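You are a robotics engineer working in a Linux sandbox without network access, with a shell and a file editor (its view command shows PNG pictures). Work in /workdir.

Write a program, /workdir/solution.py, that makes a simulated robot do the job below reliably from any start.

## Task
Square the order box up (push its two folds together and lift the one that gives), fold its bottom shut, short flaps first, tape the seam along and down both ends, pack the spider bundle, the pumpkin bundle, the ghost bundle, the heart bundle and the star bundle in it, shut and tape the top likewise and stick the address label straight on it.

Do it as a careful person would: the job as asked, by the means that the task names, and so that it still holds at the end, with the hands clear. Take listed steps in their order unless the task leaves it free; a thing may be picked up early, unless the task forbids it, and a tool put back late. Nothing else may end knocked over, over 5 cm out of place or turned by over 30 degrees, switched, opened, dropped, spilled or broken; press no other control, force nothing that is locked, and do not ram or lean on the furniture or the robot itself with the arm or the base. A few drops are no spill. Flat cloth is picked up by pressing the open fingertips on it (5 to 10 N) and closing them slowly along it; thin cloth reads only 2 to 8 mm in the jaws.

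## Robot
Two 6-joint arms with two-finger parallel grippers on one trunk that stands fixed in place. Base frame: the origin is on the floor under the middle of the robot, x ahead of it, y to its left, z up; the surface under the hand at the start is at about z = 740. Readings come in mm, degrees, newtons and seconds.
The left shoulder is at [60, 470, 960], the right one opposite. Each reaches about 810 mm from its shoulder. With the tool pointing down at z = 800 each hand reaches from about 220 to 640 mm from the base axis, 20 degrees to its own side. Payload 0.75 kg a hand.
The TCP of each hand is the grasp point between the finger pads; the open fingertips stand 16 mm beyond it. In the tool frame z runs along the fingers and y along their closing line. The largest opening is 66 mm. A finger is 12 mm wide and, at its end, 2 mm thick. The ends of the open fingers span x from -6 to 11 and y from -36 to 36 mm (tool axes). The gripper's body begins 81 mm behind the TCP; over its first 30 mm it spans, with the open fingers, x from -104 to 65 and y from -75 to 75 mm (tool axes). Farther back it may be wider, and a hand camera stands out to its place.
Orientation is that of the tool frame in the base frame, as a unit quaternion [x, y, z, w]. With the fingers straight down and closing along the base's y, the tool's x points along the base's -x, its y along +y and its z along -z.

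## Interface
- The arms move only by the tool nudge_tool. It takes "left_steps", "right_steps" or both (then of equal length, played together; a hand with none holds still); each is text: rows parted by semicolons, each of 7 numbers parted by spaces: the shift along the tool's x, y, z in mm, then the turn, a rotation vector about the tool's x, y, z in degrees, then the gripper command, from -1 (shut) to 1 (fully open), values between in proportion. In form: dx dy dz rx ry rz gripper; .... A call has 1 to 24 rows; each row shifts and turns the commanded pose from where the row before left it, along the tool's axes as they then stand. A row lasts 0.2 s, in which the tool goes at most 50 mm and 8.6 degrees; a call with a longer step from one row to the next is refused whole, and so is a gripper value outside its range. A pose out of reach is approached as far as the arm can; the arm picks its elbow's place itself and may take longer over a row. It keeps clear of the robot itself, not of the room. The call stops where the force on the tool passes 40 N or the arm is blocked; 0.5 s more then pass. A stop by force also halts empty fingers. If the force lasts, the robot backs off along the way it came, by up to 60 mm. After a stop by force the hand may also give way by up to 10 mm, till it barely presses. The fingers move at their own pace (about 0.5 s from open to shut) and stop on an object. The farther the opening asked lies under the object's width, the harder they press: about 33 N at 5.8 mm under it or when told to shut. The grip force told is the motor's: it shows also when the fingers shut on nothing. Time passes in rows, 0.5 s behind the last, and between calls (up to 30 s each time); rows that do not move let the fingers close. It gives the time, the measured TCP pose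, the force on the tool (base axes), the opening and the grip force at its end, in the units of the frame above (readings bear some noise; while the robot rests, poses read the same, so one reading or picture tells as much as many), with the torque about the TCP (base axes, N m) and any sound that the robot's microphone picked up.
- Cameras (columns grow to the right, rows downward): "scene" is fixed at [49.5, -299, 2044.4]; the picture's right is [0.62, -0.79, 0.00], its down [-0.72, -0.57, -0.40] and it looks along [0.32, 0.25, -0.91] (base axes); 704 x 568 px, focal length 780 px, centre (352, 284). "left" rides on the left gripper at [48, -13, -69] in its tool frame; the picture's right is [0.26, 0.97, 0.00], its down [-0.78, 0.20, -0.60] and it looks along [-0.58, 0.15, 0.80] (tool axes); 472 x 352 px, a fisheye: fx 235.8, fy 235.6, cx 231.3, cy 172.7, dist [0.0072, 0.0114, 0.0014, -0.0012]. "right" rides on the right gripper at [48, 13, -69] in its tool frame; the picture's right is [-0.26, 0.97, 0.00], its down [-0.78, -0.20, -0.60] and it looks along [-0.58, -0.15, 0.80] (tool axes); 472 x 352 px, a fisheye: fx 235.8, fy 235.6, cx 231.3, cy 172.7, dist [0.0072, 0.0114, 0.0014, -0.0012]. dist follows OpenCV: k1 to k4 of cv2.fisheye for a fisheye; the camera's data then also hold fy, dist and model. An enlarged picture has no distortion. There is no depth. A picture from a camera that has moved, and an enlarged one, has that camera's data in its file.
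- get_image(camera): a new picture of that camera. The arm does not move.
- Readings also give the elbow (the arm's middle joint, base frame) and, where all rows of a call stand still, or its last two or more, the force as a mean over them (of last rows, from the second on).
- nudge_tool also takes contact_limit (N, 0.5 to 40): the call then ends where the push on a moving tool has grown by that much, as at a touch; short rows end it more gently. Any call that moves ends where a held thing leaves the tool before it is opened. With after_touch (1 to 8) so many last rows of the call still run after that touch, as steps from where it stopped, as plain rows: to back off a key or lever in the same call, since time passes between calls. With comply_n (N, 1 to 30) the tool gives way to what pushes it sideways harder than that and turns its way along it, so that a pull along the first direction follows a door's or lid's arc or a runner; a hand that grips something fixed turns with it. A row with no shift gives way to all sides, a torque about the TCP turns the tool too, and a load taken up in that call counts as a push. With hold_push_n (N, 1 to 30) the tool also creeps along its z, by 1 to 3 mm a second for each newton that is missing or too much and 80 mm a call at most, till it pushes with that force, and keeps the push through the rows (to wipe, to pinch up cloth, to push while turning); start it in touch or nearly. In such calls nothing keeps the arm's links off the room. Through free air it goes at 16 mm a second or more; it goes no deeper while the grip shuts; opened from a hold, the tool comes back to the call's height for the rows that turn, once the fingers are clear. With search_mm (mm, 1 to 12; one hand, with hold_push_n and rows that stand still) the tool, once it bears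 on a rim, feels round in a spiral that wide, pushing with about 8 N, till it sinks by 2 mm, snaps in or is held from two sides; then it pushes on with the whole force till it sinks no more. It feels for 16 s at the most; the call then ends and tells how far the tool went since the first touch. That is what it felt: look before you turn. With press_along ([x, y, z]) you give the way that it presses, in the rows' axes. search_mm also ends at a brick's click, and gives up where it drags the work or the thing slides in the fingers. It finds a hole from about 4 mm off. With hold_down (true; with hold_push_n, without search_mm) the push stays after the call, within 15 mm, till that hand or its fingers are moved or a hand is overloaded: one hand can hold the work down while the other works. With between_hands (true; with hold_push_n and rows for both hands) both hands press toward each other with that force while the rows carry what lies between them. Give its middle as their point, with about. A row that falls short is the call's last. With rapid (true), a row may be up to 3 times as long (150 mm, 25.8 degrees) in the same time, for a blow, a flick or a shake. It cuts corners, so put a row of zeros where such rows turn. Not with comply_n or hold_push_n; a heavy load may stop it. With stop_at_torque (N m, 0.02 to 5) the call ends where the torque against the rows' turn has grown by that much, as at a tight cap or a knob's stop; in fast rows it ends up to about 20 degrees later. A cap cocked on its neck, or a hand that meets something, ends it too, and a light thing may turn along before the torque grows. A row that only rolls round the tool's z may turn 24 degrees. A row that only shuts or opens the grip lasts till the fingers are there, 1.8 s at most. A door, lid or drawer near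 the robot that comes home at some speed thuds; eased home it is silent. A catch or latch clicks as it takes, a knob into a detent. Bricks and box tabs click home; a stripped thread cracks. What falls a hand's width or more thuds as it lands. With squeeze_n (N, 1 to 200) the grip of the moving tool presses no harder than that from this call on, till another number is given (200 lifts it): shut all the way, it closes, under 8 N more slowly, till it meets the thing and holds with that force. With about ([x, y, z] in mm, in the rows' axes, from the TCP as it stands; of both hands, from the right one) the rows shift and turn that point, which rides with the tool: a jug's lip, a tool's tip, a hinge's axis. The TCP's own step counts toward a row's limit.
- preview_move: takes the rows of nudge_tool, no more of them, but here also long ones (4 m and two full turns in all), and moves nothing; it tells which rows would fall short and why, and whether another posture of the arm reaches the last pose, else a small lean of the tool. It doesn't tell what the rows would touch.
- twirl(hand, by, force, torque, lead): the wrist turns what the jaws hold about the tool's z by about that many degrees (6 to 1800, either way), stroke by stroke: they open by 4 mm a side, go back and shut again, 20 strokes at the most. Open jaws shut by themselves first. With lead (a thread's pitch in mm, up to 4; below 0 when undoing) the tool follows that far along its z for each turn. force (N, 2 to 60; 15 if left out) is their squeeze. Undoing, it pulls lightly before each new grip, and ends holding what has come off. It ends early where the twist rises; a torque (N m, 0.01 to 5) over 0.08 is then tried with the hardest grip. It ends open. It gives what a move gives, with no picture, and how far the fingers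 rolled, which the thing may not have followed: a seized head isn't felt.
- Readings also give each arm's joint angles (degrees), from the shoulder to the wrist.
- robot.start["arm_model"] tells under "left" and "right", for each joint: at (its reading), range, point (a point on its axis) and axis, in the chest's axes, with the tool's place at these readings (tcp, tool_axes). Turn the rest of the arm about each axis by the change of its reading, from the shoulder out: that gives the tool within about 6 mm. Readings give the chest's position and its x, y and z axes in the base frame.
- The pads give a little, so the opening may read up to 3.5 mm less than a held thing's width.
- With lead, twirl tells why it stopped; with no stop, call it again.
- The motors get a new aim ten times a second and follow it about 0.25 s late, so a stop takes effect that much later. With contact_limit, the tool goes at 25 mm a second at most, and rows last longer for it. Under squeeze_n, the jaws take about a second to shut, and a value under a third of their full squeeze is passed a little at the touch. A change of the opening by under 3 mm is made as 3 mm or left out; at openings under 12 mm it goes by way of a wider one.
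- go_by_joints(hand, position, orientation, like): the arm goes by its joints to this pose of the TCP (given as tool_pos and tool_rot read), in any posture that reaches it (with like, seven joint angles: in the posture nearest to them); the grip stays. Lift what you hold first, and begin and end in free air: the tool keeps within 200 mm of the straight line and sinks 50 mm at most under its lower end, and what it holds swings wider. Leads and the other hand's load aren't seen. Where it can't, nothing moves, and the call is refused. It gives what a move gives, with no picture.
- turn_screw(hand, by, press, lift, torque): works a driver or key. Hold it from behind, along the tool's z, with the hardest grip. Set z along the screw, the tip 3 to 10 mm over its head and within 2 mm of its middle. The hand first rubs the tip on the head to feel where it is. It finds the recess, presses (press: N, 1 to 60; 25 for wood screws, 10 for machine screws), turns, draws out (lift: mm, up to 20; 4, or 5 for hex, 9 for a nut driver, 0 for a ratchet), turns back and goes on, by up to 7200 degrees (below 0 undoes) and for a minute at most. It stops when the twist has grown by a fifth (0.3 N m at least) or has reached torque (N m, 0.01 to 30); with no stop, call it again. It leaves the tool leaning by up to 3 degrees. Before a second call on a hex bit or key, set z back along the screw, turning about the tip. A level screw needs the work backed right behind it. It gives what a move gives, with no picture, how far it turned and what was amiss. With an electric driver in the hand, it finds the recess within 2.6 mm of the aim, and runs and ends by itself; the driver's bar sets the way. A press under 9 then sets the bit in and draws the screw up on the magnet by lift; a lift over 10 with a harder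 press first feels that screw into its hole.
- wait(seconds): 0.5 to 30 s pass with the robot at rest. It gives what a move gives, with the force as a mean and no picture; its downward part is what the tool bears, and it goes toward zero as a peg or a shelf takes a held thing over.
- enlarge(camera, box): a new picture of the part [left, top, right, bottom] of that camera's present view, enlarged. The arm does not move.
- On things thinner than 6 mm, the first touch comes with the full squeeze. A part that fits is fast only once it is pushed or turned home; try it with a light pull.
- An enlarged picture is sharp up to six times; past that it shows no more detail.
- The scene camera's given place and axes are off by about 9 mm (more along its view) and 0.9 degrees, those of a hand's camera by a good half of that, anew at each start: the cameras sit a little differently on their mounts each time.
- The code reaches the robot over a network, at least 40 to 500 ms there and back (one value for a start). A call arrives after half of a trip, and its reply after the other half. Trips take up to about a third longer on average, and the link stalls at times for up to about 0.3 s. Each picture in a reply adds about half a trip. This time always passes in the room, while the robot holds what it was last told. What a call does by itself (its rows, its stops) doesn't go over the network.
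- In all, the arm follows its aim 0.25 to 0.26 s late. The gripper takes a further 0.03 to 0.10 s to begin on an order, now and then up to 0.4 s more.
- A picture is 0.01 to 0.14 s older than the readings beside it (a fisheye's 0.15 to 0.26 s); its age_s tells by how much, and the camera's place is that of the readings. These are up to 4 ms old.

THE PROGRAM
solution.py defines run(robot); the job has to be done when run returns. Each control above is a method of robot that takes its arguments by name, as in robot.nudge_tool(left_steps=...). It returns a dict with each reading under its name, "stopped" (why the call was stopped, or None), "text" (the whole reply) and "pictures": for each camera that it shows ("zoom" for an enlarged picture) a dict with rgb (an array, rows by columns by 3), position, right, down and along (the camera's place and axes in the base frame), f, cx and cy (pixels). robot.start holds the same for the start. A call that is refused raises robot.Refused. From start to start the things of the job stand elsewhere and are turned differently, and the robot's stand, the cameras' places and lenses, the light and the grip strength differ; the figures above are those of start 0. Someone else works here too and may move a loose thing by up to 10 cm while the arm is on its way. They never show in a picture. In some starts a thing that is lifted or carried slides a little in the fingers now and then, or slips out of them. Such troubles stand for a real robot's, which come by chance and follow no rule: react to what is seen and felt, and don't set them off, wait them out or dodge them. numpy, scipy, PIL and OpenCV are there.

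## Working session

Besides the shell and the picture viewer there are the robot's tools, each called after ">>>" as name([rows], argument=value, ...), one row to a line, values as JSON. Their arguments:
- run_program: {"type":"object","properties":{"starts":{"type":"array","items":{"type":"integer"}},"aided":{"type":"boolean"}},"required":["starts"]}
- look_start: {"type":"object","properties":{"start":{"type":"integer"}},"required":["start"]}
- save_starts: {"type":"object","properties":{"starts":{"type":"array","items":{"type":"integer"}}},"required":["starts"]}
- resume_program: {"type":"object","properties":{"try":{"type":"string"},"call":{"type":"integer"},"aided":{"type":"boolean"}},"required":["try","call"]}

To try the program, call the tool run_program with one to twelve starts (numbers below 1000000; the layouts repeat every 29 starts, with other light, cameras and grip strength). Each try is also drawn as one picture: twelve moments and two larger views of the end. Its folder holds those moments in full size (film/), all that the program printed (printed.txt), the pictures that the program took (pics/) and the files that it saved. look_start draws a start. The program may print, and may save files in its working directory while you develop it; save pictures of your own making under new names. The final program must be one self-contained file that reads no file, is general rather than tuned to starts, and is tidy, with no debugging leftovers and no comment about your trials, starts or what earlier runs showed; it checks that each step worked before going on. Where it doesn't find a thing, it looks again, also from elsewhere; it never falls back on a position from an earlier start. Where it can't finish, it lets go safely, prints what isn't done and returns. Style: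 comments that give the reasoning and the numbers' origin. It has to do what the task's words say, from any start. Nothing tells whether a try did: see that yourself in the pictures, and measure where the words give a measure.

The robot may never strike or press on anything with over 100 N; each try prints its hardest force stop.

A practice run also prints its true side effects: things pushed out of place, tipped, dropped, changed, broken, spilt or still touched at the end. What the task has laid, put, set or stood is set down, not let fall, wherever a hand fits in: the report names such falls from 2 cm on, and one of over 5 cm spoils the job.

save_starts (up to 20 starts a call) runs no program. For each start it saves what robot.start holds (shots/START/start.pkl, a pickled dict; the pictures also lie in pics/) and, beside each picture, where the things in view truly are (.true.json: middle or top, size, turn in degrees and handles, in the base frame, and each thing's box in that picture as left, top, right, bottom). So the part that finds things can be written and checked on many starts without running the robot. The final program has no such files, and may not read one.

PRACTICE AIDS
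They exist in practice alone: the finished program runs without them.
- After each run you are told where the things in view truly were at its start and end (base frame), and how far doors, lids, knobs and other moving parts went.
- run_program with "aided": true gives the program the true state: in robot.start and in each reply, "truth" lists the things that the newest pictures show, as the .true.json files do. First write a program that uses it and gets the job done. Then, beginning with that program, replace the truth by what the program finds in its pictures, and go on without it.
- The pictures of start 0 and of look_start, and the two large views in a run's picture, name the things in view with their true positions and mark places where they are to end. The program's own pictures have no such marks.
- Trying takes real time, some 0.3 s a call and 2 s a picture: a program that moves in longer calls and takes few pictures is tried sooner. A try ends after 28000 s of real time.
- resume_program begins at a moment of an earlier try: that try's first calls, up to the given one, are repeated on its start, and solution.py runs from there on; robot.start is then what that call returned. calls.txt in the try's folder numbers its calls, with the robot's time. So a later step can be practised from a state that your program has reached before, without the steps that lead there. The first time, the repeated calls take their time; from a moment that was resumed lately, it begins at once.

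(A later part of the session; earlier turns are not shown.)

```bash
cd /workdir && cat src/1_base.py src/3_motion.py
```

```text
import contextlib
import copy
import functools
import itertools
import math
from typing import NamedTuple

import cv2
import numpy as np
from scipy.spatial.transform import Rotation

X, Y, Z = np.eye(3)
ZERO = np.zeros(3)
HANDS = ('left', 'right')
TABLE = 740.0


class Trouble(Exception):
    """A step did not go as planned."""


class OutOfReach(Trouble):
    """No posture of the arm gives a pose; nothing has moved."""


# ---------------------------------------------------------------- geometry

def norm(v):
    return np.linalg.norm(v, axis=-1)


def unit(v):
    v = np.asarray(v, float)
    return v / norm(v)[..., None]


def sin(deg):
    return np.sin(np.radians(deg))


def cos(deg):
    return np.cos(np.radians(deg))


def wrap(deg, period=360):
    return (deg + period / 2) % period - period / 2


def heading(deg):
    return np.array([cos(deg), sin(deg), 0.0])


def yaw_of(v):
    return math.degrees(math.atan2(v[1], v[0]))


def level(v):
    return np.asarray(v, float) * [1, 1, 0]


def turn(vector):
    """The rotation matrix of a rotation vector."""
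    return cv2.Rodrigues(np.radians(np.asarray(vector, float)))[0]


def turn_of(R):
    """The rotation vector of a rotation matrix."""
    return np.degrees(Rotation.from_matrix(R).as_rotvec())


def spin(axis, deg):
    """Rotation matrices about the coordinate axis 0, 1 or 2, for any array of angles."""
    i, j = (axis + 1) % 3, (axis + 2) % 3
    R = np.zeros(np.shape(deg) + (3, 3))
    R[..., axis, axis] = 1
    R[..., i, i] = R[..., j, j] = cos(deg)
    R[..., j, i], R[..., i, j] = sin(deg), -sin(deg)
    return R


def frame(z, x=None, y=None):
    """Tool axes with the fingers along z, and x or y as near as may be to the one given."""
    z = unit(z)
    y = unit(np.cross(z, x if y is None else np.cross(y, z)))
    return np.column_stack([np.cross(y, z), y, z])


def leaning(*leans):
    """The fingers' direction when the wrist leans from the vertical by (level direction, angle) pairs."""
    return unit(-Z - sum(d * sin(a) / cos(a) for d, a in leans))


class Pose(NamedTuple):
    """A pose of the point between the fingertips, the opening (None: as it is) and the push to exert."""
    p: np.ndarray
    R: np.ndarray
    gap: float = None
    push: np.ndarray = ZERO

    def moved(self, shift):
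        return self._replace(p=self.p + shift)

    def but(self, **changes):
        return self._replace(**changes)

    def toward(self, other, t):
        return Pose(self.p + (other.p - self.p) * t, self.R @ turn(t * turn_of(self.R.T @ other.R)),
                    self.gap if other.gap is None else other.gap, self.push + (other.push - self.push) * t)

    def steps_to(self, other, mm, deg):
        return math.ceil(max(norm(other.p - self.p) / mm, norm(turn_of(self.R.T @ other.R)) / deg, 1))


class Solids(NamedTuple):
    """Cuboids: their middles, axes and half sizes."""
    middle: np.ndarray
    axes: np.ndarray
    half: np.ndarray

    @staticmethod
    def of(items):
        return Solids(*(np.array(column, float) for column in zip(*items)))

    def placed(self, p, R):
        return Solids(p + self.middle @ R.T, R @ self.axes, self.half)

    def plus(self, other):
        return Solids(*(np.concatenate(pair) for pair in zip(self, other)))

    def footprints(self):
        corners = np.array([[1, 1, 0], [1, -1, 0], [-1, -1, 0], [-1, 1, 0]])
        return [(middle + corners * half @ axes.T)[:, :2] for middle, axes, half in zip(*self)]

    def distances(self, points):
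        """From each point to each cuboid, which counts along the last axis; below 0 inside."""
        out = np.abs((points.reshape(-1, 3) - self.middle[:, None]) @ self.axes) - self.half[:, None]
        return (norm(np.maximum(out, 0)) + np.minimum(out.max(-1), 0)).T.reshape(*points.shape[:-1], -1)

    def distance(self, points):
        return self.distances(points).min(-1)

    def depth(self, eye, rays):
        """How far each ray goes to the first cuboid; infinite if it misses them all."""
        start = (eye - self.middle)[:, None] @ self.axes
        along = rays.reshape(-1, 3) @ self.axes + 1e-12
        a, b = (-self.half[:, None] - start) / along, (self.half[:, None] - start) / along
        enter, leave = np.minimum(a, b).max(-1), np.maximum(a, b).min(-1)
        return np.where((enter < leave) & (enter > 0), enter, np.inf).min(0).reshape(rays.shape[:-1])


# ---------------------------------------------------------------- the arms' build

# Lengths and ranges as robot.start["arm_model"] gives them. The fingertips are 16 mm beyond the TCP.
SIDE = {'left': 1, 'right': -1}
SHOULDER = {hand: np.array([60.0, 470.0 * SIDE[hand], 960.0]) for hand in HANDS}
UPPER_ARM, FOREARM, TIP, HAND = np.array([60.0, 0.0, 300.0]), 300.0, 16.0, 215.7
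# The wrist's bend is kept on its positive side: rows that pass through zero there shift the command.
RANGE = np.array([[-175, 175], [-104, 70], [2, 178], [-175, 175], [6, 126], [-175, 175]], float)
TOOL_AXES = spin(1, 90)
OPEN = 66.0


def links(hand, q):
    """Elbow, wrist, fingertip and tool axes for any array of six joint angles."""
    s = -SIDE[hand]
    upper = spin(2, s * q[..., 0]) @ spin(1, q[..., 1])
    lower = upper @ spin(1, q[..., 2] - 90)
    R = lower @ spin(0, s * q[..., 3]) @ spin(1, q[..., 4]) @ spin(0, s * q[..., 5]) @ TOOL_AXES
    elbow = SHOULDER[hand] + upper @ UPPER_ARM
    wrist = elbow + FOREARM * lower[..., 0]
    return elbow, wrist, wrist + HAND * R[..., 2], R


def forward(hand, q):
    return Pose(*links(hand, q)[2:])


def inverse(hand, pose):
    """The joint angles for a pose, or None where the arm is too short (5 mm are kept in hand)."""
    s, upper, offset = -SIDE[hand], norm(UPPER_ARM), yaw_of(UPPER_ARM[[2, 0]])
    w = pose.p - HAND * pose.R[:, 2] - SHOULDER[hand]
    d = norm(w)
    if not 120 < d < upper + FOREARM - 5:
        return None
    q1 = math.degrees(math.acos(w[2] / d) - math.acos((upper ** 2 + d * d - FOREARM ** 2) / (2 * upper * d))) - offset
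    q2 = 180 + offset - math.degrees(math.acos((upper ** 2 + FOREARM ** 2 - d * d) / (2 * upper * FOREARM)))
    M = (spin(2, yaw_of(w)) @ spin(1, q1 + q2 - 90)).T @ pose.R @ TOOL_AXES.T
    return np.array([s * yaw_of(w), q1, q2, s * yaw_of([-M[2, 0], M[1, 0]]),
                     math.degrees(math.acos(np.clip(M[0, 0], -1, 1))), s * yaw_of([M[0, 2], M[0, 1]])])


def spare(q):
    """Degrees to the nearest end of a joint's range."""
    return -math.inf if q is None else float(np.minimum(q - RANGE[:, 0], RANGE[:, 1] - q).min())


def ease_of(q):
    """The same, but counting the elbow as straight at 22 degrees: from there on it gains the hand under 5 mm."""
    return -50 if q is None else min(spare(q), q[2] - 22)


# The hand as balls (x, y, z, radius; tool axes, from the fingertips), after the spans in its description:
# a finger (y from its pad), then the rail, the fisheye camera, the second camera, motor and wrist.
FINGER_BALLS = np.array([[0, 1, -5, 6], [2, 5, -18, 9], [5, 10, -34, 12], [7, 16, -52, 17], [9, 18, -76, 20]], float)
BODY_BALLS = np.array([[0, y, -119, 23] for y in (-53, -26, 0, 26, 53)]
                      + [[46, 0, -94, 25], [-45, 0, -145, 18], [-86, 0, -132, 26], [0, 0, -155, 40], [0, 0, -212, 40]], float)


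def balls(hand, q, gap, load=None):
    """Middles and radii of balls that cover the arm, its hand and what that holds."""
    elbow, wrist, p, R = links(hand, q)
    finger = FINGER_BALLS + [0, gap / 2, 0, 0]
    tool = np.vstack([finger, finger * [1, -1, 1, 1], BODY_BALLS] + ([] if load is None else [load]))
    t = np.linspace(0.14, 1, 7)[:, None]
    arm = [a[..., None, :] + (b - a)[..., None, :] * t for a, b in ((wrist, elbow), (elbow, SHOULDER[hand]))]
    middles = np.concatenate([p[..., None, :] + tool[:, :3] @ np.swapaxes(R, -1, -2), *arm], axis=-2)
    return middles, np.r_[tool[:, 3], [38] * 7, [52] * 7]


# ---------------------------------------------------------------- moving

# The joints are soft. From comparing commands with readings: each stays behind its command by a dead band
# (degrees), sags under the arm's weight (degrees), and gives way to a load by its stiffness (N m / rad).
DEAD_BAND = np.array([0.13, 0.92, 0.5, 0.2, 0.2, 0.35])
SAG = np.array([0.0, 0.85, 0.3, 0.0, 0.1, 0.0])
STIFFNESS = np.array([150.0, 265.0, 170.0, 70.0, 40.0, 12.0])
# Corners of a finger (tool axes, from the tip of its pad), to tell where it shows in its own camera.
FINGER_HULL = np.array([[x, y, z] for z, xs, back in ((1, (-7, 7), 4), (-46, (-9, 24), 22), (-64, (-10, 31), 42), (-101, (-12, 42), 50))
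                        for x in xs for y in (-1, back)], float)
# A hand camera's place, and the middle of what it sees past the fingers (tool axes, from the fingertips).
CAMERA = {hand: (np.array([48, -13 * side, -85]), unit([-0.4, 0.1 * side, 0.9])) for hand, side in SIDE.items()}


class Row(NamedTuple):
    """One step of an arm: the pose meant, its joint readings, the lead over friction, and the pose commanded."""
    aim: Pose
    joints: np.ndarray
    lead: np.ndarray
    command: Pose


class Arm:
    def __init__(self, hand, rig, reply):
        self.hand, self.rig = hand, rig
        self.carry(None)
        self.read(reply)
        self.restart(self.width)

    def carry(self, load, way_back=None, contact=ZERO):
        """Balls round what the hand holds, the poses that would lay it down again, and the point that it pushes with.
        Balls and point are in the tool's axes, from the fingertips."""
        self.load, self.way_back, self.contact = load, way_back, contact

    def read(self, reply):
        R = Rotation.from_quat(reply[self.hand + '_tool_rot']).as_matrix()
        q = np.delete(np.array(reply[self.hand + '_joint angles'], float), 2)
        # The pose is told more finely than the joints.
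        fine = inverse(self.hand, Pose(reply[self.hand + '_tool_pos'] + TIP * R[:, 2], R))
        self.q = fine if fine is not None and np.abs(fine - q).max() < 0.3 else q
        self.width = reply[self.hand + '_width']
        self.force = np.array(reply[self.hand + '_wrist_force'], float)

    def restart(self, gap, sag=SAG):
        """Take the command, which is never told, to be what holds the arm where it is."""
        self.sag = SAG.copy()
        self.row = Row(self.pose.but(gap=gap), self.q, np.zeros(6), forward(self.hand, self.q - sag))

    @property
    def pose(self):
        return self.rig.tool(self.hand, self.q)

    @property
    def point(self):
        """Where the point is that it pushes with."""
        return self.pose.p + self.pose.R @ self.contact

    @property
    def aim(self):
        """The last pose asked for, by the newest estimate of the rig."""
        return self.rig.tool(self.hand, self.row.joints).but(gap=self.row.aim.gap, push=self.row.aim.push)

    def balls(self, q=None, gap=None):
        return balls(self.hand, (self.q if q is None else q) + self.rig.x[Rig.PART[self.hand][:6]],
                     self.row.aim.gap if gap is None else gap, self.load)

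    def reaches(self, *poses, degrees=5):
        joints = [self.rig.joints(self.hand, pose) for pose in poses]
        return all(spare(q) > degrees for q in joints) and (np.abs(np.diff(joints, axis=0)) < 120).all()

    def posture(self, pose):
        """The joint readings for a pose. Where the arm falls a little short, the hand leans about its contact."""
        for deg in range(16):
            leaned = [pose.R @ turn(deg * heading(way)) for way in range(0, 360 if deg else 1, 20)]
            postures = [self.rig.joints(self.hand, Pose(pose.p + (pose.R - R) @ self.contact, R)) for R in leaned]
            q = max(postures, key=ease_of)
            if spare(q) > 2:
                lean_log(self.hand, deg, pose)
                return q
        raise OutOfReach(f'the {self.hand} hand cannot get to {pose.p.round()}')

    def gets_to(self, pose):
        try:
            return self.posture(pose) is not None
        except OutOfReach:
            return False

    def row_to(self, aim, last, q=None):
        """Command beyond the aim by the dead band, against the sag, and by what the push will bend the arm."""
        q = self.posture(aim) if q is None else q
        if np.abs(q - last.joints).max() > 90:
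            raise OutOfReach(f'the {self.hand} hand cannot turn on to {aim.p.round()}')
        lead = np.clip(last.lead + 8 * (q - last.joints), -DEAD_BAND, DEAD_BAND)
        _, _, p, R = links(self.hand, q + 0.01 * np.eye(7, 6))
        point = p + R @ self.contact
        torque = (point[:6] - point[6]) @ aim.push / 1000 / math.radians(0.01)
        return Row(aim, q, lead, forward(self.hand, q + lead - self.sag + np.degrees(torque / STIFFNESS)))

    def learn(self):
        """After a move through free air, what is left between aim and reading is sag. Over 10 N, something is in the way."""
        lag = self.pose.p - self.aim.p
        if self.force @ lag < 10 * norm(lag):
            self.sag = self.sag + 0.8 * (self.q - self.row.joints)
        if np.abs(self.sag - SAG).max() > 3.5:
            self.restart(self.row.aim.gap)


class Stopped(Trouble):
    """The robot ended a call early, by force or because something left the fingers."""


class Motion:
    """Both arms, moved in true coordinates."""

    def __init__(self, robot, rig):
        self.robot, self.rig = robot, rig
        self.arm = {hand: Arm(hand, rig, robot.start) for hand in HANDS}
        self.overview = View('scene', robot.start['pictures']['scene'])
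        self.random = np.random.default_rng(0)

    def call(self, name, **arguments):
        try:
            reply = getattr(self.robot, name)(**arguments)
        except self.robot.Refused as refusal:
            for arm in self.arm.values():
                arm.restart(arm.row.aim.gap)
            raise Trouble(f'a call was refused: {refusal}') from refusal
        if 'left_tool_pos' in reply:
            for arm in self.arm.values():
                arm.read(reply)
        return reply

    def go(self, mm=25, deg=6, rest=0, touching=False, **paths):
        """Move one hand or both in straight lines through a pose or a list of poses, by so many mm and degrees a row."""
        paths = {hand: [path] if isinstance(path, Pose) else path for hand, path in paths.items()}
        rows = {hand: [self.arm[hand].row._replace(aim=self.arm[hand].aim)] for hand in paths}
        for goals in zip(*paths.values()):
            starts = [rows[hand][-1].aim for hand in paths]
            # A push grows by 5 N a row at the most.
            n = max(max(a.steps_to(b, mm, deg), math.ceil(norm(b.push - a.push) / 5)) for a, b in zip(starts, goals))
            for hand, a, b in zip(paths, starts, goals):
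                for k in range(1, n + 1):
                    rows[hand].append(self.arm[hand].row_to(a.toward(b, k / n), rows[hand][-1]))
        self.play({hand: path[1:] + path[-1:] * rest for hand, path in rows.items()}, touching)

    def play(self, paths, touching):
        """Send rows, split where a step would pass the robot's limits of 50 mm and 8.6 degrees."""
        steps, last = [], {hand: self.arm[hand].row for hand in paths}
        for rows in zip(*paths.values()):
            n = max(last[hand].command.steps_to(row.command, 45, 8.4) for hand, row in zip(paths, rows))
            steps += [{hand: row._replace(command=last[hand].command.toward(row.command, k / n))
                       for hand, row in zip(paths, rows)} for k in range(1, n + 1)]
            last = steps[-1]
        for first in range(0, len(steps), 24):
            text = {hand: [] for hand in paths}
            for step in steps[first:first + 24]:
                for hand, row in step.items():
                    a, b = self.arm[hand].row.command, row.command
                    shift = a.R.T @ (b.p - a.p - TIP * (b.R[:, 2] - a.R[:, 2]))
                    grip = np.clip(2 * row.aim.gap / OPEN - 1, -1, 1)
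                    text[hand].append(' '.join(f'{v:.3f}' for v in (*shift, *turn_of(a.R.T @ b.R), grip)))
                    self.arm[hand].row = row
            reply = self.call('nudge_tool', **{hand + '_steps': '; '.join(rows) for hand, rows in text.items()})
            if reply['stopped']:
                for hand in paths:
                    self.arm[hand].restart(self.arm[hand].row.aim.gap, sag=0)
                raise Stopped(reply['stopped'])
        if not touching:
            for hand in paths:
                self.arm[hand].learn()

    def settle(self, *hands, mm=1.5):
        """Take up what the last move through free air has left over. A joint that went too far backs off and comes
        again from the same side: turning it round would bring in its friction twice, and that is not known so well."""
        for _ in range(3):
            paths = {}
            for arm in (self.arm[hand] for hand in hands):
                if norm(arm.pose.p - arm.aim.p) > mm:
                    row, need = arm.row._replace(aim=arm.aim), arm.row.joints - arm.q
                    over = (row.lead * need < 0) & (np.abs(row.lead) > 0.7 * DEAD_BAND)
                    row = row._replace(lead=np.where(over, row.lead, np.clip(row.lead + 8 * need, -DEAD_BAND, DEAD_BAND)))
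                    back = arm.row_to(row.aim, row, row.joints - 0.3 * over * np.sign(row.lead))
                    paths[arm.hand] = [back, back, *[arm.row_to(row.aim, back, row.joints)] * 2]
            if paths:
                self.play(paths, False)

    def feel_down(self, **poses):
        """From these poses, lower the hands by small steps until each bears on something. Friction alone shows as 3 N."""
        for _ in range(9):
            self.go(mm=4, touching=True, **poses)
            poses = {hand: pose.moved(-2.5 * Z) for hand, pose in poses.items() if self.arm[hand].force[2] < 8}
            if not poses:
                return
        raise Trouble('the fingers meet nothing')

    def lag(self, *hands):
        """How far these hands are from their aims, at the most."""
        return max(norm(self.arm[hand].pose.p - self.arm[hand].aim.p) for hand in hands)

    def grip(self, **gaps):
        """Open or shut, and give the fingers their half second and the 0.4 s by which they may start late."""
        self.go(rest=3, touching=True, **{hand: self.arm[hand].aim.but(gap=gap) for hand, gap in gaps.items()})

    def clearances(self, hand, q, things, gap=None):
        """For each posture, the gaps from the arm to each of the things and, last, to the other arm."""
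        middles, radii = self.arm[hand].balls(q, gap)
        others, other_radii = self.arm['right' if hand == 'left' else 'left'].balls()
        between = (norm(middles[..., None, :] - others) - other_radii).min(-1, keepdims=True) - 15
        return (np.concatenate([things.distances(middles), between], axis=-1) - radii[:, None])[..., :-3, :].min(-2)

    def route(self, hand, goal, things, gap):
        """Joint postures from here to the goal that keep clear of the things: straight, else by one or two random stops."""
        start = self.arm[hand].row.joints
        ends = self.clearances(hand, np.array([start, goal]), things, gap)

        def line(a, b):
            return np.linspace(a, b, int(np.abs((b - a) / [2, 2, 2.5, 4, 4, 5]).max()) + 2)[1:]

        def clear(path, margin):
            """The margin is kept to each thing, but near the ends no more than these have to it."""
            away = [np.abs((path - end) * [1, 1, 1, 0.4, 0.5, 0.2]).max(1, keepdims=True) for end in (start, goal)]
            need = np.minimum(margin, np.minimum(ends[0] - 3 + away[0], ends[1] - 3 + away[1]))
            return (self.clearances(hand, path, things, gap) > need).all()

        def by(*stops):
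            points = [start, *stops, goal]
            return np.vstack([line(a, b) for a, b in zip(points, points[1:])])

        def stop(near, scale):
            raised = near + scale * (self.random.normal(size=6) * [15, 10, 12, 20, 15, 20] + [0, -12, -8, 0, 0, 0])
            return np.clip(raised, RANGE[:, 0] + 5, RANGE[:, 1] - 5)

        if clear(by(), 25):
            return by()
        for scale, margin in ((0.4, 25), (0.7, 25), (1, 25), (1.5, 25), (0.5, 12), (1, 12), (2, 12), (0.7, 3), (1.5, 3)):
            tries = [by(stop(start + (goal - start) * self.random.random(), scale)) for _ in range(25)]
            tries += [by(stop(start, scale), stop(goal, scale)) for _ in range(25)]
            for path in sorted(tries, key=len):
                if clear(path, margin):
                    if margin < 25: log('  margin', margin)
                    return path
        raise OutOfReach(f'the {hand} hand finds no free way')

    def travel(self, hand, pose, things, pace=2):
        """Go to a pose by the joints, round the things. The path has a posture every 2 degrees; pace of them make a row."""
        arm = self.arm[hand]
        gap = arm.row.aim.gap if pose.gap is None else pose.gap
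        rows = [arm.row]
        for q in self.route(hand, arm.posture(pose), things, max(gap, arm.row.aim.gap))[::-pace][::-1]:
            rows.append(arm.row_to(self.rig.tool(hand, q).but(gap=gap), rows[-1], q))
        self.play({hand: rows[1:] + rows[-1:]}, False)

    def vantage(self, hand, target, distance, things, wish=None, steep=40):
        """A free pose whose camera looks down on the target, at least so steeply.

        Of many drawn by lot it takes the one nearest to the wished wrist angles, else to the present posture.
        """
        camera, sight = CAMERA[hand]
        found = []
        for R in Rotation.random(3000, random_state=1).as_matrix():
            if (R @ sight)[2] < -sin(steep) and R[2, 2] < -0.3:
                pose = Pose(target - R @ (camera + distance * sight), R, OPEN)
                q = self.rig.joints(hand, pose)
                if spare(q) > 8:
                    cost = norm((q - self.arm[hand].q) * [2, 2, 2, 1, 1, 0.6]) if wish is None else norm(q[3:] - wish)
                    found.append((cost, q, pose))
        for _, q, pose in sorted(found, key=lambda item: item[0]):
            if self.clearances(hand, q, things, OPEN).min() > 30:
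                return pose
        raise OutOfReach(f'the {hand} hand finds no place to look at {target.round()} from')

    def view(self, camera, around=None, masked=HANDS):
        """A picture, with the robot's parts masked out. Around a point, the scene camera's is enlarged to 520 mm."""
        if camera == 'scene' and around is not None:
            whole = self.overview
            middle = whole.pixels(around, self.rig.eye(whole))
            half = 260 * whole.focal[0] / norm(around - whole.told.p) * np.array([1, 0.81])
            middle = np.clip(middle, half, whole.free.shape[::-1] - half)
            reply = self.call('enlarge', camera=camera, box=[round(v) for v in (*(middle - half), *(middle + half))])
        else:
            reply = self.call('get_image', camera=camera)
        view = View(camera, next(iter(reply['pictures'].values())))
        if camera != 'scene':
            arm = self.arm[camera]
            view.joints, read = arm.q, forward(camera, arm.q)
            view.play = 0.06 * norm(arm.aim.push)       # under a push the links flex beyond what the motors tell
            for side in (-1, 1):
                corners = (FINGER_HULL + [0, arm.width / 2, 0]) * [1, side, 1]
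                edges = corners[:, None, None] + (corners[None, :, None] - corners[:, None, None]) * np.linspace(0, 1, 6)[:, None]
                view.hide(read.p + edges.reshape(-1, 3) @ read.R.T, 13)
            if arm.load is not None:
                view.hide_balls(read.p + arm.load[:, :3] @ read.R.T, arm.load[:, 3] + 8)
            view.free[view.rays(np.stack(np.indices(view.free.shape)[::-1], axis=-1)) @ view.told.R[:, 2] < cos(58)] = 0
        view.eye = self.rig.eye(view)
        for hand in set(masked) - {camera}:
            middles, radii = self.arm[hand].balls()
            view.hide_balls(middles, radii + 14)
        return view
```

```bash
cd /workdir && cat src/4_things.py src/5_poses.py
```

```text
# ---------------------------------------------------------------- the things on the table

def block(low, high):
    low, high = np.array(low, float), np.array(high, float)
    return (low + high) / 2, np.eye(3), (high - low) / 2


def standing(x, y, size, turns=(0,)):
    """Cuboids on the table, about (x, y) in a thing's own axes. Several turned ones make a drum."""
    return [(np.array([x, y, TABLE + size[2] / 2]), spin(2, deg), np.array(size) / 2) for deg in turns]


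# Sizes as measured in the pictures, each in the thing's own level axes.
FLAT_BOX = Solids.of(standing(HALF_WIDE, 0, (370, 240, 12)))
BOARD = Solids.of(standing(0, 0, (190, 280, 13)))
BUNDLE_ZONE = Solids.of(standing(0, 0, (160, 256, 44)))
# The gun lies on its side, x from the handle to the roller. It is placed by the middle of its handle.
HANDLE = Solids.of([block((-60, -11, TABLE + 14), (60, 11, TABLE + 44))])
HUB = Solids.of(standing(129, 25.5, (72, 30, 57), (0, 45, 90, 135)))
GUN = HANDLE.plus(Solids.of(standing(129, 25.5, (100, 42, 58), (0, 45, 90, 135)) + standing(205, -20, (85, 55, 58))
                            + standing(65, 15, (50, 50, 58))))
GUN_MIDDLE = 29.0       # the height of the handle's middle and of the tape's
# From the handle's middle: the roller, the orange parts (roll, roller and the tape between them), and balls round all.
ROLLER, ROLLER_RADIUS = np.array([235.0, -33.5, 0.0]), 12.0
TAPE = Solids.of([([129.5, 26.5, 0], spin(2, deg), (53, 10.5, 24)) for deg in np.arange(0, 180, 22.5)]
                 + [(ROLLER, spin(2, deg), (11.5, 5, 24)) for deg in (0, 45, 90, 135)] + [([202.7, 2.7, 0], spin(2, -61.7), (47, 0.5, 24))])
GUN_BALLS = np.array([[-45, 0, 0, 20], [0, 0, 0, 20], [45, 0, 0, 24], [129, 25.5, 0, 61], [190, -10, 0, 45], [225, -25, 0, 38]], float)
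# The label lies on its feeder, x along it from the end that overhangs.
LABEL_HEIGHT = TABLE + 75
LABEL = Solids.of([block((-50, -31, LABEL_HEIGHT - 0.4), (50, 31, LABEL_HEIGHT + 0.4))])
FEEDER = Solids.of(standing(33, 0, (118, 120, 75)))

BOARD_TOP, BUNDLE_HEIGHT = TABLE + 13, 31.0


class Bundle(NamedTuple):
    name: str
    closing: float      # the way in which it is narrow enough for the fingers: 0 along its paper band, 90 across
    length: float       # at right angles to that
    flat: float         # how far off its middle, across the band, its sides are parallel
    slot: tuple         # its place in the box: column along the long walls, and far (1) or near (-1) row
    half: tuple         # the right half of its top's outline, as x, y, x, y ...
    only_right: tuple = ()

    @property
    def outline(self):
        half = np.reshape(self.half, (-1, 2))
        return np.vstack([np.reshape(self.half[:-4] + self.only_right + self.half[-4:], (-1, 2)), half[::-1] * [-1, 1]])


BUNDLES = (
    Bundle('spider', 90, 80, 0, (0, 1), (12, -27, 18, -19, 41, -19, 41, -2, 30, 2, 20, 1, 19, 3, 26, 9, 38, 7, 38, 10, 30, 15,
                                         18, 9, 13, 14, 18, 20, 28, 22, 26, 26, 16, 25, 9, 15)),
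    Bundle('pumpkin', 0, 62, -8, (1, 1), (14, -30, 15, -25, 28, -18, 28, -2, 23, 9, 16, 16, 5, 18, 2, 30), (21, 20, 21, 26, 16, 23, 7, 23)),
    Bundle('ghost', 0, 65, -8, (-1, 1), (0, -25, 10, -32, 19, -25, 27, -30, 28, -3, 25, -1, 20, 19, 13, 28, 4, 32)),
    Bundle('heart', 90, 61, 0, (1, -1), (0, -27, 4, -20, 23, -20, 23, -3, 29, 4, 30, 14, 24, 23, 16, 26, 9, 25, 0, 17)),
    Bundle('star', 90, 58, 0, (-1, -1), (0, -20, 18, -27, 17, -19, 21, -18, 21, -2, 29, 7, 10, 12, 0, 27)))

PLATE = block((-300, -900, 0), (172, 900, 838))         # the robot's own
FAR_SIDE = block((650, -200, 0), (1500, 1200, 1010))    # where the instruction cards stand
# On long ways the arms also keep above all that lies on the table, which is under 80 mm high.
ROOM = Solids.of([PLATE, FAR_SIDE, block((172, -1200, 0), (1500, 1200, TABLE + 80))])
# Where the hands' cameras first look for the board, the box, and the gun and the label.
LEFT_PART, MIDDLE_PART, RIGHT_PART = np.array([[440, 190, 770], [450, -100, 750], [470, -420, 780]], float)


def find_flat_box(views):
    plan = Plan(views, [450, -150, TABLE + 8], (640, 900), 3)
    return plan.best_match(card_like(plan.rgb), FLAT_BOX.footprints(), range(-177, 1, 3))


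def find_board(views, box):
    """Other boards look much the same, but only this one is crowded with bright things narrower than 60 mm."""
    plan = Plan(views[:1], [450, 170, BOARD_TOP + BUNDLE_HEIGHT], (420, 700), 3)
    ground = cv2.morphologyEx(np.nan_to_num(plan.rgb[..., 0], nan=255), cv2.MORPH_OPEN, np.ones((20, 20)))
    bright = ramp(np.nan_to_num(plan.rgb[..., 0]) / (ground + 8), 1.3, 1.8)
    crowded = cv2.minMaxLoc(cv2.GaussianBlur(bright, (0, 0), 25, borderType=cv2.BORDER_CONSTANT))[3]
    plan = Plan(views, [*plan.point(*crowded)[:2], BOARD_TOP], (480, 480), 3)
    image = np.where(box.distance(plan.points) < 12, 0, board_like(plan.rgb))
    return plan.best_match(image, BOARD.footprints(), range(-180, 0, 3), within=55)


def find_gun(views):
    plan = Plan(views, [430, -450, TABLE + 48], (560, 640), 3)
    return plan.best_match(red_like(plan.rgb), HANDLE.plus(HUB).footprints(), range(-90, 90, 3))


def find_label(views):
    plan = Plan(views, [600, -330, LABEL_HEIGHT], (400, 560), 2)
    return plan.best_match(paper_like(plan.rgb), LABEL.footprints(), range(-90, 90, 3))


def brightest(plan, channel, low=0.45, high=0.9):
    """Where a colour channel is the brightest within 20 mm, which holds in sun and shadow alike."""
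    value = np.nan_to_num(plan.rgb[..., channel])
    near = np.ones((int(40 / plan.mm),) * 2, np.uint8)
    return ramp(value / (cv2.dilate(cv2.GaussianBlur(value, (0, 0), 2 / plan.mm), near) + 5), low, high)


def bundle_like(plan):
    """On the dark board, the tops are the brightest. The table is as bright as they are; there it is their warm
    colour that tells, and their black sides."""
    if plan.origin[2] > TABLE + BUNDLE_HEIGHT + 8:
        return brightest(plan, 0)
    return brightest(plan, 0, 0.3, 0.7) * (0.3 + 0.7 * ramp(log_ratio(plan.rgb, 0, 2), 0.02, 0.14))


def refine_label(view, near, z):
    """Its place from a rough one; None if it is not there. In blue it stands out from card and tape, too."""
    plan = Plan([view], [*near[:2], z], (190, 190), 0.7)
    place, score = plan.best_match(brightest(plan, 2), LABEL.footprints(), near[2] + np.arange(-15, 15.1, 0.75), rim=4, depth=3)
    log('label', place, '%.2f' % score)
    return place if score > 0.2 else None


def find_bundles(views, bundles, middle, z, box=None):
    """Rough places of these bundles, if their tops, bright in red, are at height z, and the least of their scores.
    They are much alike, so the surest match goes first, and its spot is then closed to the others. So is the box."""
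    plan = Plan(views, [*middle[:2], z], (520, 680), 1.3)
    image, found, matches, least = brightest(plan, 0), {}, {}, 1
    if box is not None:
        behind = np.isfinite(box.depth(views[0].eye.p, plan.points[::4, ::4] - views[0].eye.p))
        image[cv2.resize(np.uint8(behind), image.shape[::-1]) > 0] = 0.5
    while len(found) < len(bundles):
        for bundle in set(bundles) - set(found) - set(matches):
            matches[bundle] = plan.best_match(image, [bundle.outline], range(0, 360, 5), rim=4, depth=4)
        best = max(matches, key=lambda bundle: matches[bundle][1])
        found[best], least = matches[best][0], min(least, matches[best][1])
        log('find', best.name, matches[best])
        image[norm(plan.points[..., :2] - found[best][:2]) < 30] = 0.5
        matches = {bundle: match for bundle, match in matches.items() if norm(match[0][:2] - found[best][:2]) > 45}
    return found, least


def refine_bundle(views, bundle, near, z):
    """Its place from a rough one; None if it is not there. A match scores 0.3 or more, all else 0.24 or less."""
    plan = Plan(views, [*near[:2], z], (190, 190), 0.7)
    place, score = plan.best_match(bundle_like(plan), [bundle.outline], near[2] + np.arange(-20, 21, 2), rim=4, depth=4, within=40)
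    log('refine', bundle.name, place, '%.2f' % score)
    return place if score > 0.26 else None


def find_table_edge(views):
    """The x at which the table begins: the gap before it is darker all along."""
    plan = Plan(views, [240, 0, TABLE], (240, 1000), 3)
    shade = np.log(plan.rgb.mean(-1) + 8)
    steps = np.nan_to_num(np.clip(shade[:, 3:] - shade[:, :-3], -0.3, 0.3)).sum(0)
    return plan.point(np.flatnonzero(steps > 0.6 * steps.max())[-1] + 0.5, 0)[0]


# ---------------------------------------------------------------- where the hands go, in the box's own terms

class Site(NamedTuple):
    """A point of the box, with u along its long walls (to the robot's right) and e across (away from the robot)."""
    c: np.ndarray
    u: np.ndarray
    e: np.ndarray

    @staticmethod
    def of(place, z):
        return Site(np.array([*place[:2], z]), heading(place[2]), heading(place[2] + 90))

    def at(self, u, e, z):
        return self.c + u * self.u + e * self.e + z * Z

    def moved(self, shift):
        return self._replace(c=self.c + shift)


def on_flat_box(place, hand, u, e, lean, shear=0):
    """Shut fingertips on a spot of the flat box, which swings up if that stands open by some shear.
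    The wrist leans toward its shoulder as far as the reach asks for."""
    radius = min(u + HALF_LONG, 2 * HALF_WIDE)
    spot = Site.of(place, TABLE).at(u - radius * (1 - cos(shear)), e, 9 + radius * sin(shear))
    back = unit(level(SHOULDER[hand] - spot))
    return Pose(spot, frame(leaning((back, lean)), x=back), 0)


OUTER_TIP = -OPEN / 2 * Y


def at_rising_fold(flat, shear, lean, push=ZERO):
    """The right hand open, with the edge of its outer fingertip in the notch between the two walls' edges, and the
    wrist leaning outward by so much. Past square it also leans toward the robot, for the reach."""
    R = frame(leaning((flat.u, lean), (-flat.e, np.interp(shear, (96, 125), (0, 20)))), y=-flat.u)
    notch = flat.at(HALF_LONG + 2 * HALF_WIDE * cos(shear), 0, CARD + 2 * HALF_WIDE * sin(shear))
    return Pose(notch - R @ OUTER_TIP, R, OPEN, push)


def at_fold(flat, hand, out, up, push=0):
    """A fingertip at a fold of the flat box. It leans outward, so that an edge bears on the fold, which that can turn
    on: a flat pad would hold it shut."""
    if hand == 'right':
        return at_rising_fold(flat, 0, 22, -push * flat.u).moved(out * flat.u + (up - CARD) * Z)
    return Pose(flat.at(-HALF_LONG - out, 0, up), frame(leaning((-flat.u, 27.5)), y=-flat.u), 0, push * flat.u)


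DIP = 15


def on_upper_flap(middle, rolled, depth, dip, slant):
    """Fingers over and under the lying tube's upper near flap, with the tube rolled by so much toward standing.
    They dip, which keeps the hand off the robot's plate and bends the flap up, and they come in at a slant."""
    roll = turn(-rolled * middle.u)
    way = turn(-dip * middle.u) @ (middle.e * cos(slant) - middle.u * sin(slant))
    spot = -(LONG_HINGE + FLAP - depth) * middle.e + (HALF_WIDE + CARD / 2 + 42 * sin(dip)) * Z
    return Pose(middle.c + roll @ spot, roll @ frame(way, y=turn(-dip * middle.u) @ -Z))


def standing_up(middle, stand, slant, t):
    """The hand at that flap, the part t of the way from where the tube's middle lies to 40 mm over where it shall stand."""
    site = Site.of(middle + (stand - middle) * t, TABLE + (LONG_HINGE + FLAP - 1.5) * sin(90 * t) + (HALF_WIDE + CARD) * cos(90 * t) + 40)
    return on_upper_flap(site, 90 * t, 30, DIP - (DIP + 8) * t, slant)


def astride_short_flaps(top, angle, radius):
    """Fingers on both sides of each short flap, both flaps leaning toward the left by that angle."""
    way = Z * cos(angle) - top.u * sin(angle)
    return {hand: Pose(top.at(-side * (HALF_LONG + CARD / 2), 0, 0) + radius * way, frame(-way, x=-top.e))
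            for hand, side in SIDE.items()}


def on_short_flap(top, hand, angle, off=0):
    """A shut fingertip on the outside of a short flap, or so far off it. The hand leans away from the other one and
    toward the robot, which keeps its rail and second camera off the long flaps. The push is the crease's: it bends
    with 16 N mm a degree, and by 35 degrees it has begun to yield."""
    inward = top.u * SIDE[hand]
    radius = np.interp(angle, (60, 110), (50, 40))
    way, face = Z * cos(angle) + inward * sin(angle), Z * sin(angle) - inward * cos(angle)
    force = 0 if off else np.interp(angle, (30, 60, 130), (0, 4, 9))
    return Pose(top.at(-SIDE[hand] * (HALF_LONG + CARD / 2), 28, 0) + radius * way + (5 + off) * face,
                frame(leaning((-inward, np.interp(angle, (0, 40), (35, 17))), (-top.e, 18)), x=-top.e), 0, -force * face)


def between_short_flaps(top, up, gap):
    """Fingers in the gap between the short flaps: opened there, their backs hold both flaps down."""
    return Pose(top.at(0, 3, up), frame(-Z, x=-top.e), gap)


def over_long_flap(top, hand, angle, up=0, force=0):
    """A shut finger laid from outside over a long flap's edge: the far one for the left hand, the near one for the
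    right. Pressed down, its sloping back sends the flap inward, and the push goes into the table instead of tipping
    the light box. Both hands work at the left end, which is the one that the left hand reaches."""
    side, slope, over = SIDE[hand], np.interp(angle, (30, 42), (10, 15)), 22
    along, slant = (-92, 32) if hand == 'left' else (-55, 25)
    ahead = spin(2, slant) @ (-side * top.e)
    way, under = ahead * cos(slope) - Z * sin(slope), -ahead * sin(slope) - Z * cos(slope)
    edge = top.at(along, side * (HALF_WIDE + CARD / 2 - FLAP * sin(angle)), CARD + FLAP * cos(angle) + up)
    return Pose(edge + over * way - (2 + 0.44 * over) * under, frame(way, x=side * np.cross(ahead, Z)), 0, -force * Z)


def on_long_flap(top, hand, angle, off=0, force=0):
    """A shut fingertip on the outside of that flap, or so far off it. It stays on one spot, since rubbing would drag
    the box. The hands face each other, or they would turn the box between them, and they lean apart."""
    out = SIDE[hand] * top.e
    way, face = Z * cos(angle) - out * sin(angle), Z * sin(angle) + out * cos(angle)
    R = frame(leaning((out, 36), (-top.u, 25)) if hand == 'left' else leaning((out, 21), (top.u, 6)), x=-top.u)
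    return Pose(top.at(-55, 0, CARD) + (HALF_WIDE + CARD / 2) * out + 55 * way + (5 + off) * face, R, 0, -force * face)


def across_seam(top, up, force=0):
    """The open left fingers on both long flaps, leaning back so that the gun can come near."""
    return Pose(top.at(-20, 0, 8 + up), frame(leaning((-top.u, 42)), x=-Z), OPEN, -force * Z)


def beside_seam(top, up, force=0):
    """The open left fingers on the far long flap, leaning away from the gun's way."""
    return Pose(top.at(-10, 56, 6 + up), frame(leaning((top.e, 38), (-top.u, 15)), x=-top.e), OPEN, -force * Z)


def at_handle(gun, up=0, twist=0):
    """Fingers at the gun's handle, as near to the heavy roll as they fit, and twisted by so much against it."""
    return Pose(Site.of(gun, TABLE + 5).at(32, 0, up), frame(-Z, x=heading(gun[2] + twist)))


def over_gun(gun, twist):
    """The right camera on the gun's handle and roll."""
    pose = at_handle(gun, 190, twist)
    return Pose(pose.p - 20 * pose.R[:, 0], pose.R @ spin(1, 25), 54)


# Lifted, the gun swings in the fingers until its handle lies against the hand: its pose in the tool's axes.
HANG = 47.5
HANGING = Pose(np.array([-5, 5, -44.0]), np.array([[cos(HANG), 0, sin(HANG)], [0, -1, 0], [sin(HANG), 0, -cos(HANG)]]).T)


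def gun_balls(grasp):
    return np.column_stack([grasp.p + GUN_BALLS[:, :3] @ grasp.R.T, GUN_BALLS[:, 3]])


def with_roller(top, grasp, u, z, lean=8, push=(0, 0)):
    """The pose that has the roller's axis at (u, z) from the middle of the shut flaps' surface. The handle stands up
    from it and leans by so much toward the left, which is the way that the gun goes."""
    gun = np.column_stack([top.u * sin(lean) - Z * cos(lean), top.u * cos(lean) + Z * sin(lean), -top.e])
    R = gun @ grasp.R.T
    return Pose(top.at(u, 0, 1.5 * CARD + z) - R @ (grasp.p + grasp.R @ ROLLER), R, 0, push[0] * top.u + push[1] * Z)


def laying_gun(gun, hang, twist):
    """The hand on its arc about the gun's nose, which rests on the table while the gun swings back to level."""
    reach = ROLLER[0] - 32
    return at_handle(gun, reach * sin(hang), twist).moved(reach * (1 - cos(hang)) * heading(gun[2] + twist))


def facing_end(top, hand):
    """The hand's camera on the end wall at its side."""
    out = -SIDE[hand] * top.u
    return Pose(top.c + (HALF_LONG + 70) * out + 25 * Z, frame(leaning((unit(level(SHOULDER[hand] - top.c)), 8)), x=out), OPEN)


# The box's outer corner from its middle, and the angle of the diagonal to its length.
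CORNER = np.array([HALF_LONG, HALF_WIDE]) + CARD
DIAGONAL = yaw_of(CORNER)


def at_corners(site, slope=50, rolled=0, out=0, force=0):
    """Open fingers astride the far left and the near right corner: only the pads have any grip on the card.

    The box is rolled by so much about that diagonal. The hands swing about their fingertips meanwhile, so that they
    slope down to it before the half turn and after it.
    """
    diagonal, way = heading(yaw_of(site.u) - DIAGONAL), heading(yaw_of(site.u) - 50)
    roll, slope = turn(rolled * diagonal), slope * cos(rolled)
    tips = OPEN / 2 * (sin(50) * site.u - cos(50) * site.e) - (4 + out) * way
    return {hand: Pose(site.c - side * (norm(CORNER) * diagonal - roll @ tips),
                       roll @ frame(side * way * cos(slope) - Z * sin(slope), x=Z), OPEN, side * force * diagonal)
            for hand, side in SIDE.items()}


def turning_over(old, new):
    """The way on which the box is lifted from one place, rolled over and landed at another, as (site, slope, rolled).

    The corners are taken about where it balances, 99 mm up before and 67 mm up after. It rolls where both hands have
    the most play in their joints, and so high that its flaps, which swing 173 mm wide, pass over the things.
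    """
    start, high, end = np.r_[old, TABLE + 99], np.array([385, -105, -60, TABLE + 245]), np.r_[new + [0, 0, 2 * DIAGONAL], TABLE + 67]
    path = [(start + (high - start) * [t, t, t, min(1, 2 * t + 0.2)], 0) for t in np.linspace(0, 1, 9)]
    path += [(high, rolled) for rolled in range(10, 181, 10)]
    path += [(high + (end - high) * [t, t, t, 0.8 * t * t], 180) for t in np.linspace(0, 1, 9)[1:]] + [(end, 180)]
    return [(Site.of(at[:3], at[3]), 32 if rolled < 90 else 52, rolled) for at, rolled in path]


# The hand is 169 mm broad across its two cameras and the box 150. So it goes in with its closing line along the box,
# leaning so far toward the small camera that the large one stays above the flaps. It takes a bundle leaning alike.
PACKING_LEAN, GRIP_DEPTH = 24, 13


def at_bundle(site, lean, tilt=0, depth=GRIP_DEPTH):
    """Fingers that close along u on a bundle whose top is at the site. The wrist leans toward e, and tilts toward u."""
    R = turn(tilt * site.e) @ frame(leaning((site.e, lean)), x=site.e)
    return Pose(site.at(0, 0, -depth), R, OPEN)


def in_slot(place, slot):
    """A bundle's lowest edge 5 mm over the box's floor. At the ends the hand tilts, for its rail to clear the wall."""
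    column, row = slot
    tilt = 21 * column * row
    middle = Site.of(place, TABLE + 2 * CARD + 5 + BUNDLE_HEIGHT + 26 * abs(sin(tilt))).at(62 * column, 35 * row, 0)
    return at_bundle(Site.of([*middle[:2], place[2] + 90 + 90 * row], middle[2]), PACKING_LEAN, tilt).but(gap=0)


def by_short_flaps(top, up=0, bent=True):
    """Fingers on both short flaps, to carry the open box. The left hand leans out toward its far-off arm, and bends
    its flap that way once it has it."""
    upright = astride_short_flaps(top, 0, 48 + up)
    left = astride_short_flaps(top, 25, 48)['left'].moved(up * Z)
    return {**upright, 'left': left if bent else left.but(p=upright['left'].p - 6 * top.u)}


def pinching(label, u, up, slope=25, gap=0):
    """Fingers over and under a label, u from its middle along its length. The slope lifts the rail off what is below."""
    return Pose(label.at(u, 0, up), frame(label.u * cos(slope) - Z * sin(slope), y=Z), gap)


def label_site(top):
    """As the leaflet shows it: along the seam and beside it. The right hand brings it from the right."""
    return Site(top.at(0, 37, 1.5 * CARD), -top.u, -top.e)


def on_label(label, u, e, up=0, force=0):
    """The shut left fingers, leaning so far that only their slick side rubs on the label."""
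    return Pose(label.at(u, e, 2 + up), frame(leaning((label.u, 35)), y=label.u), 0, -force * Z)
```

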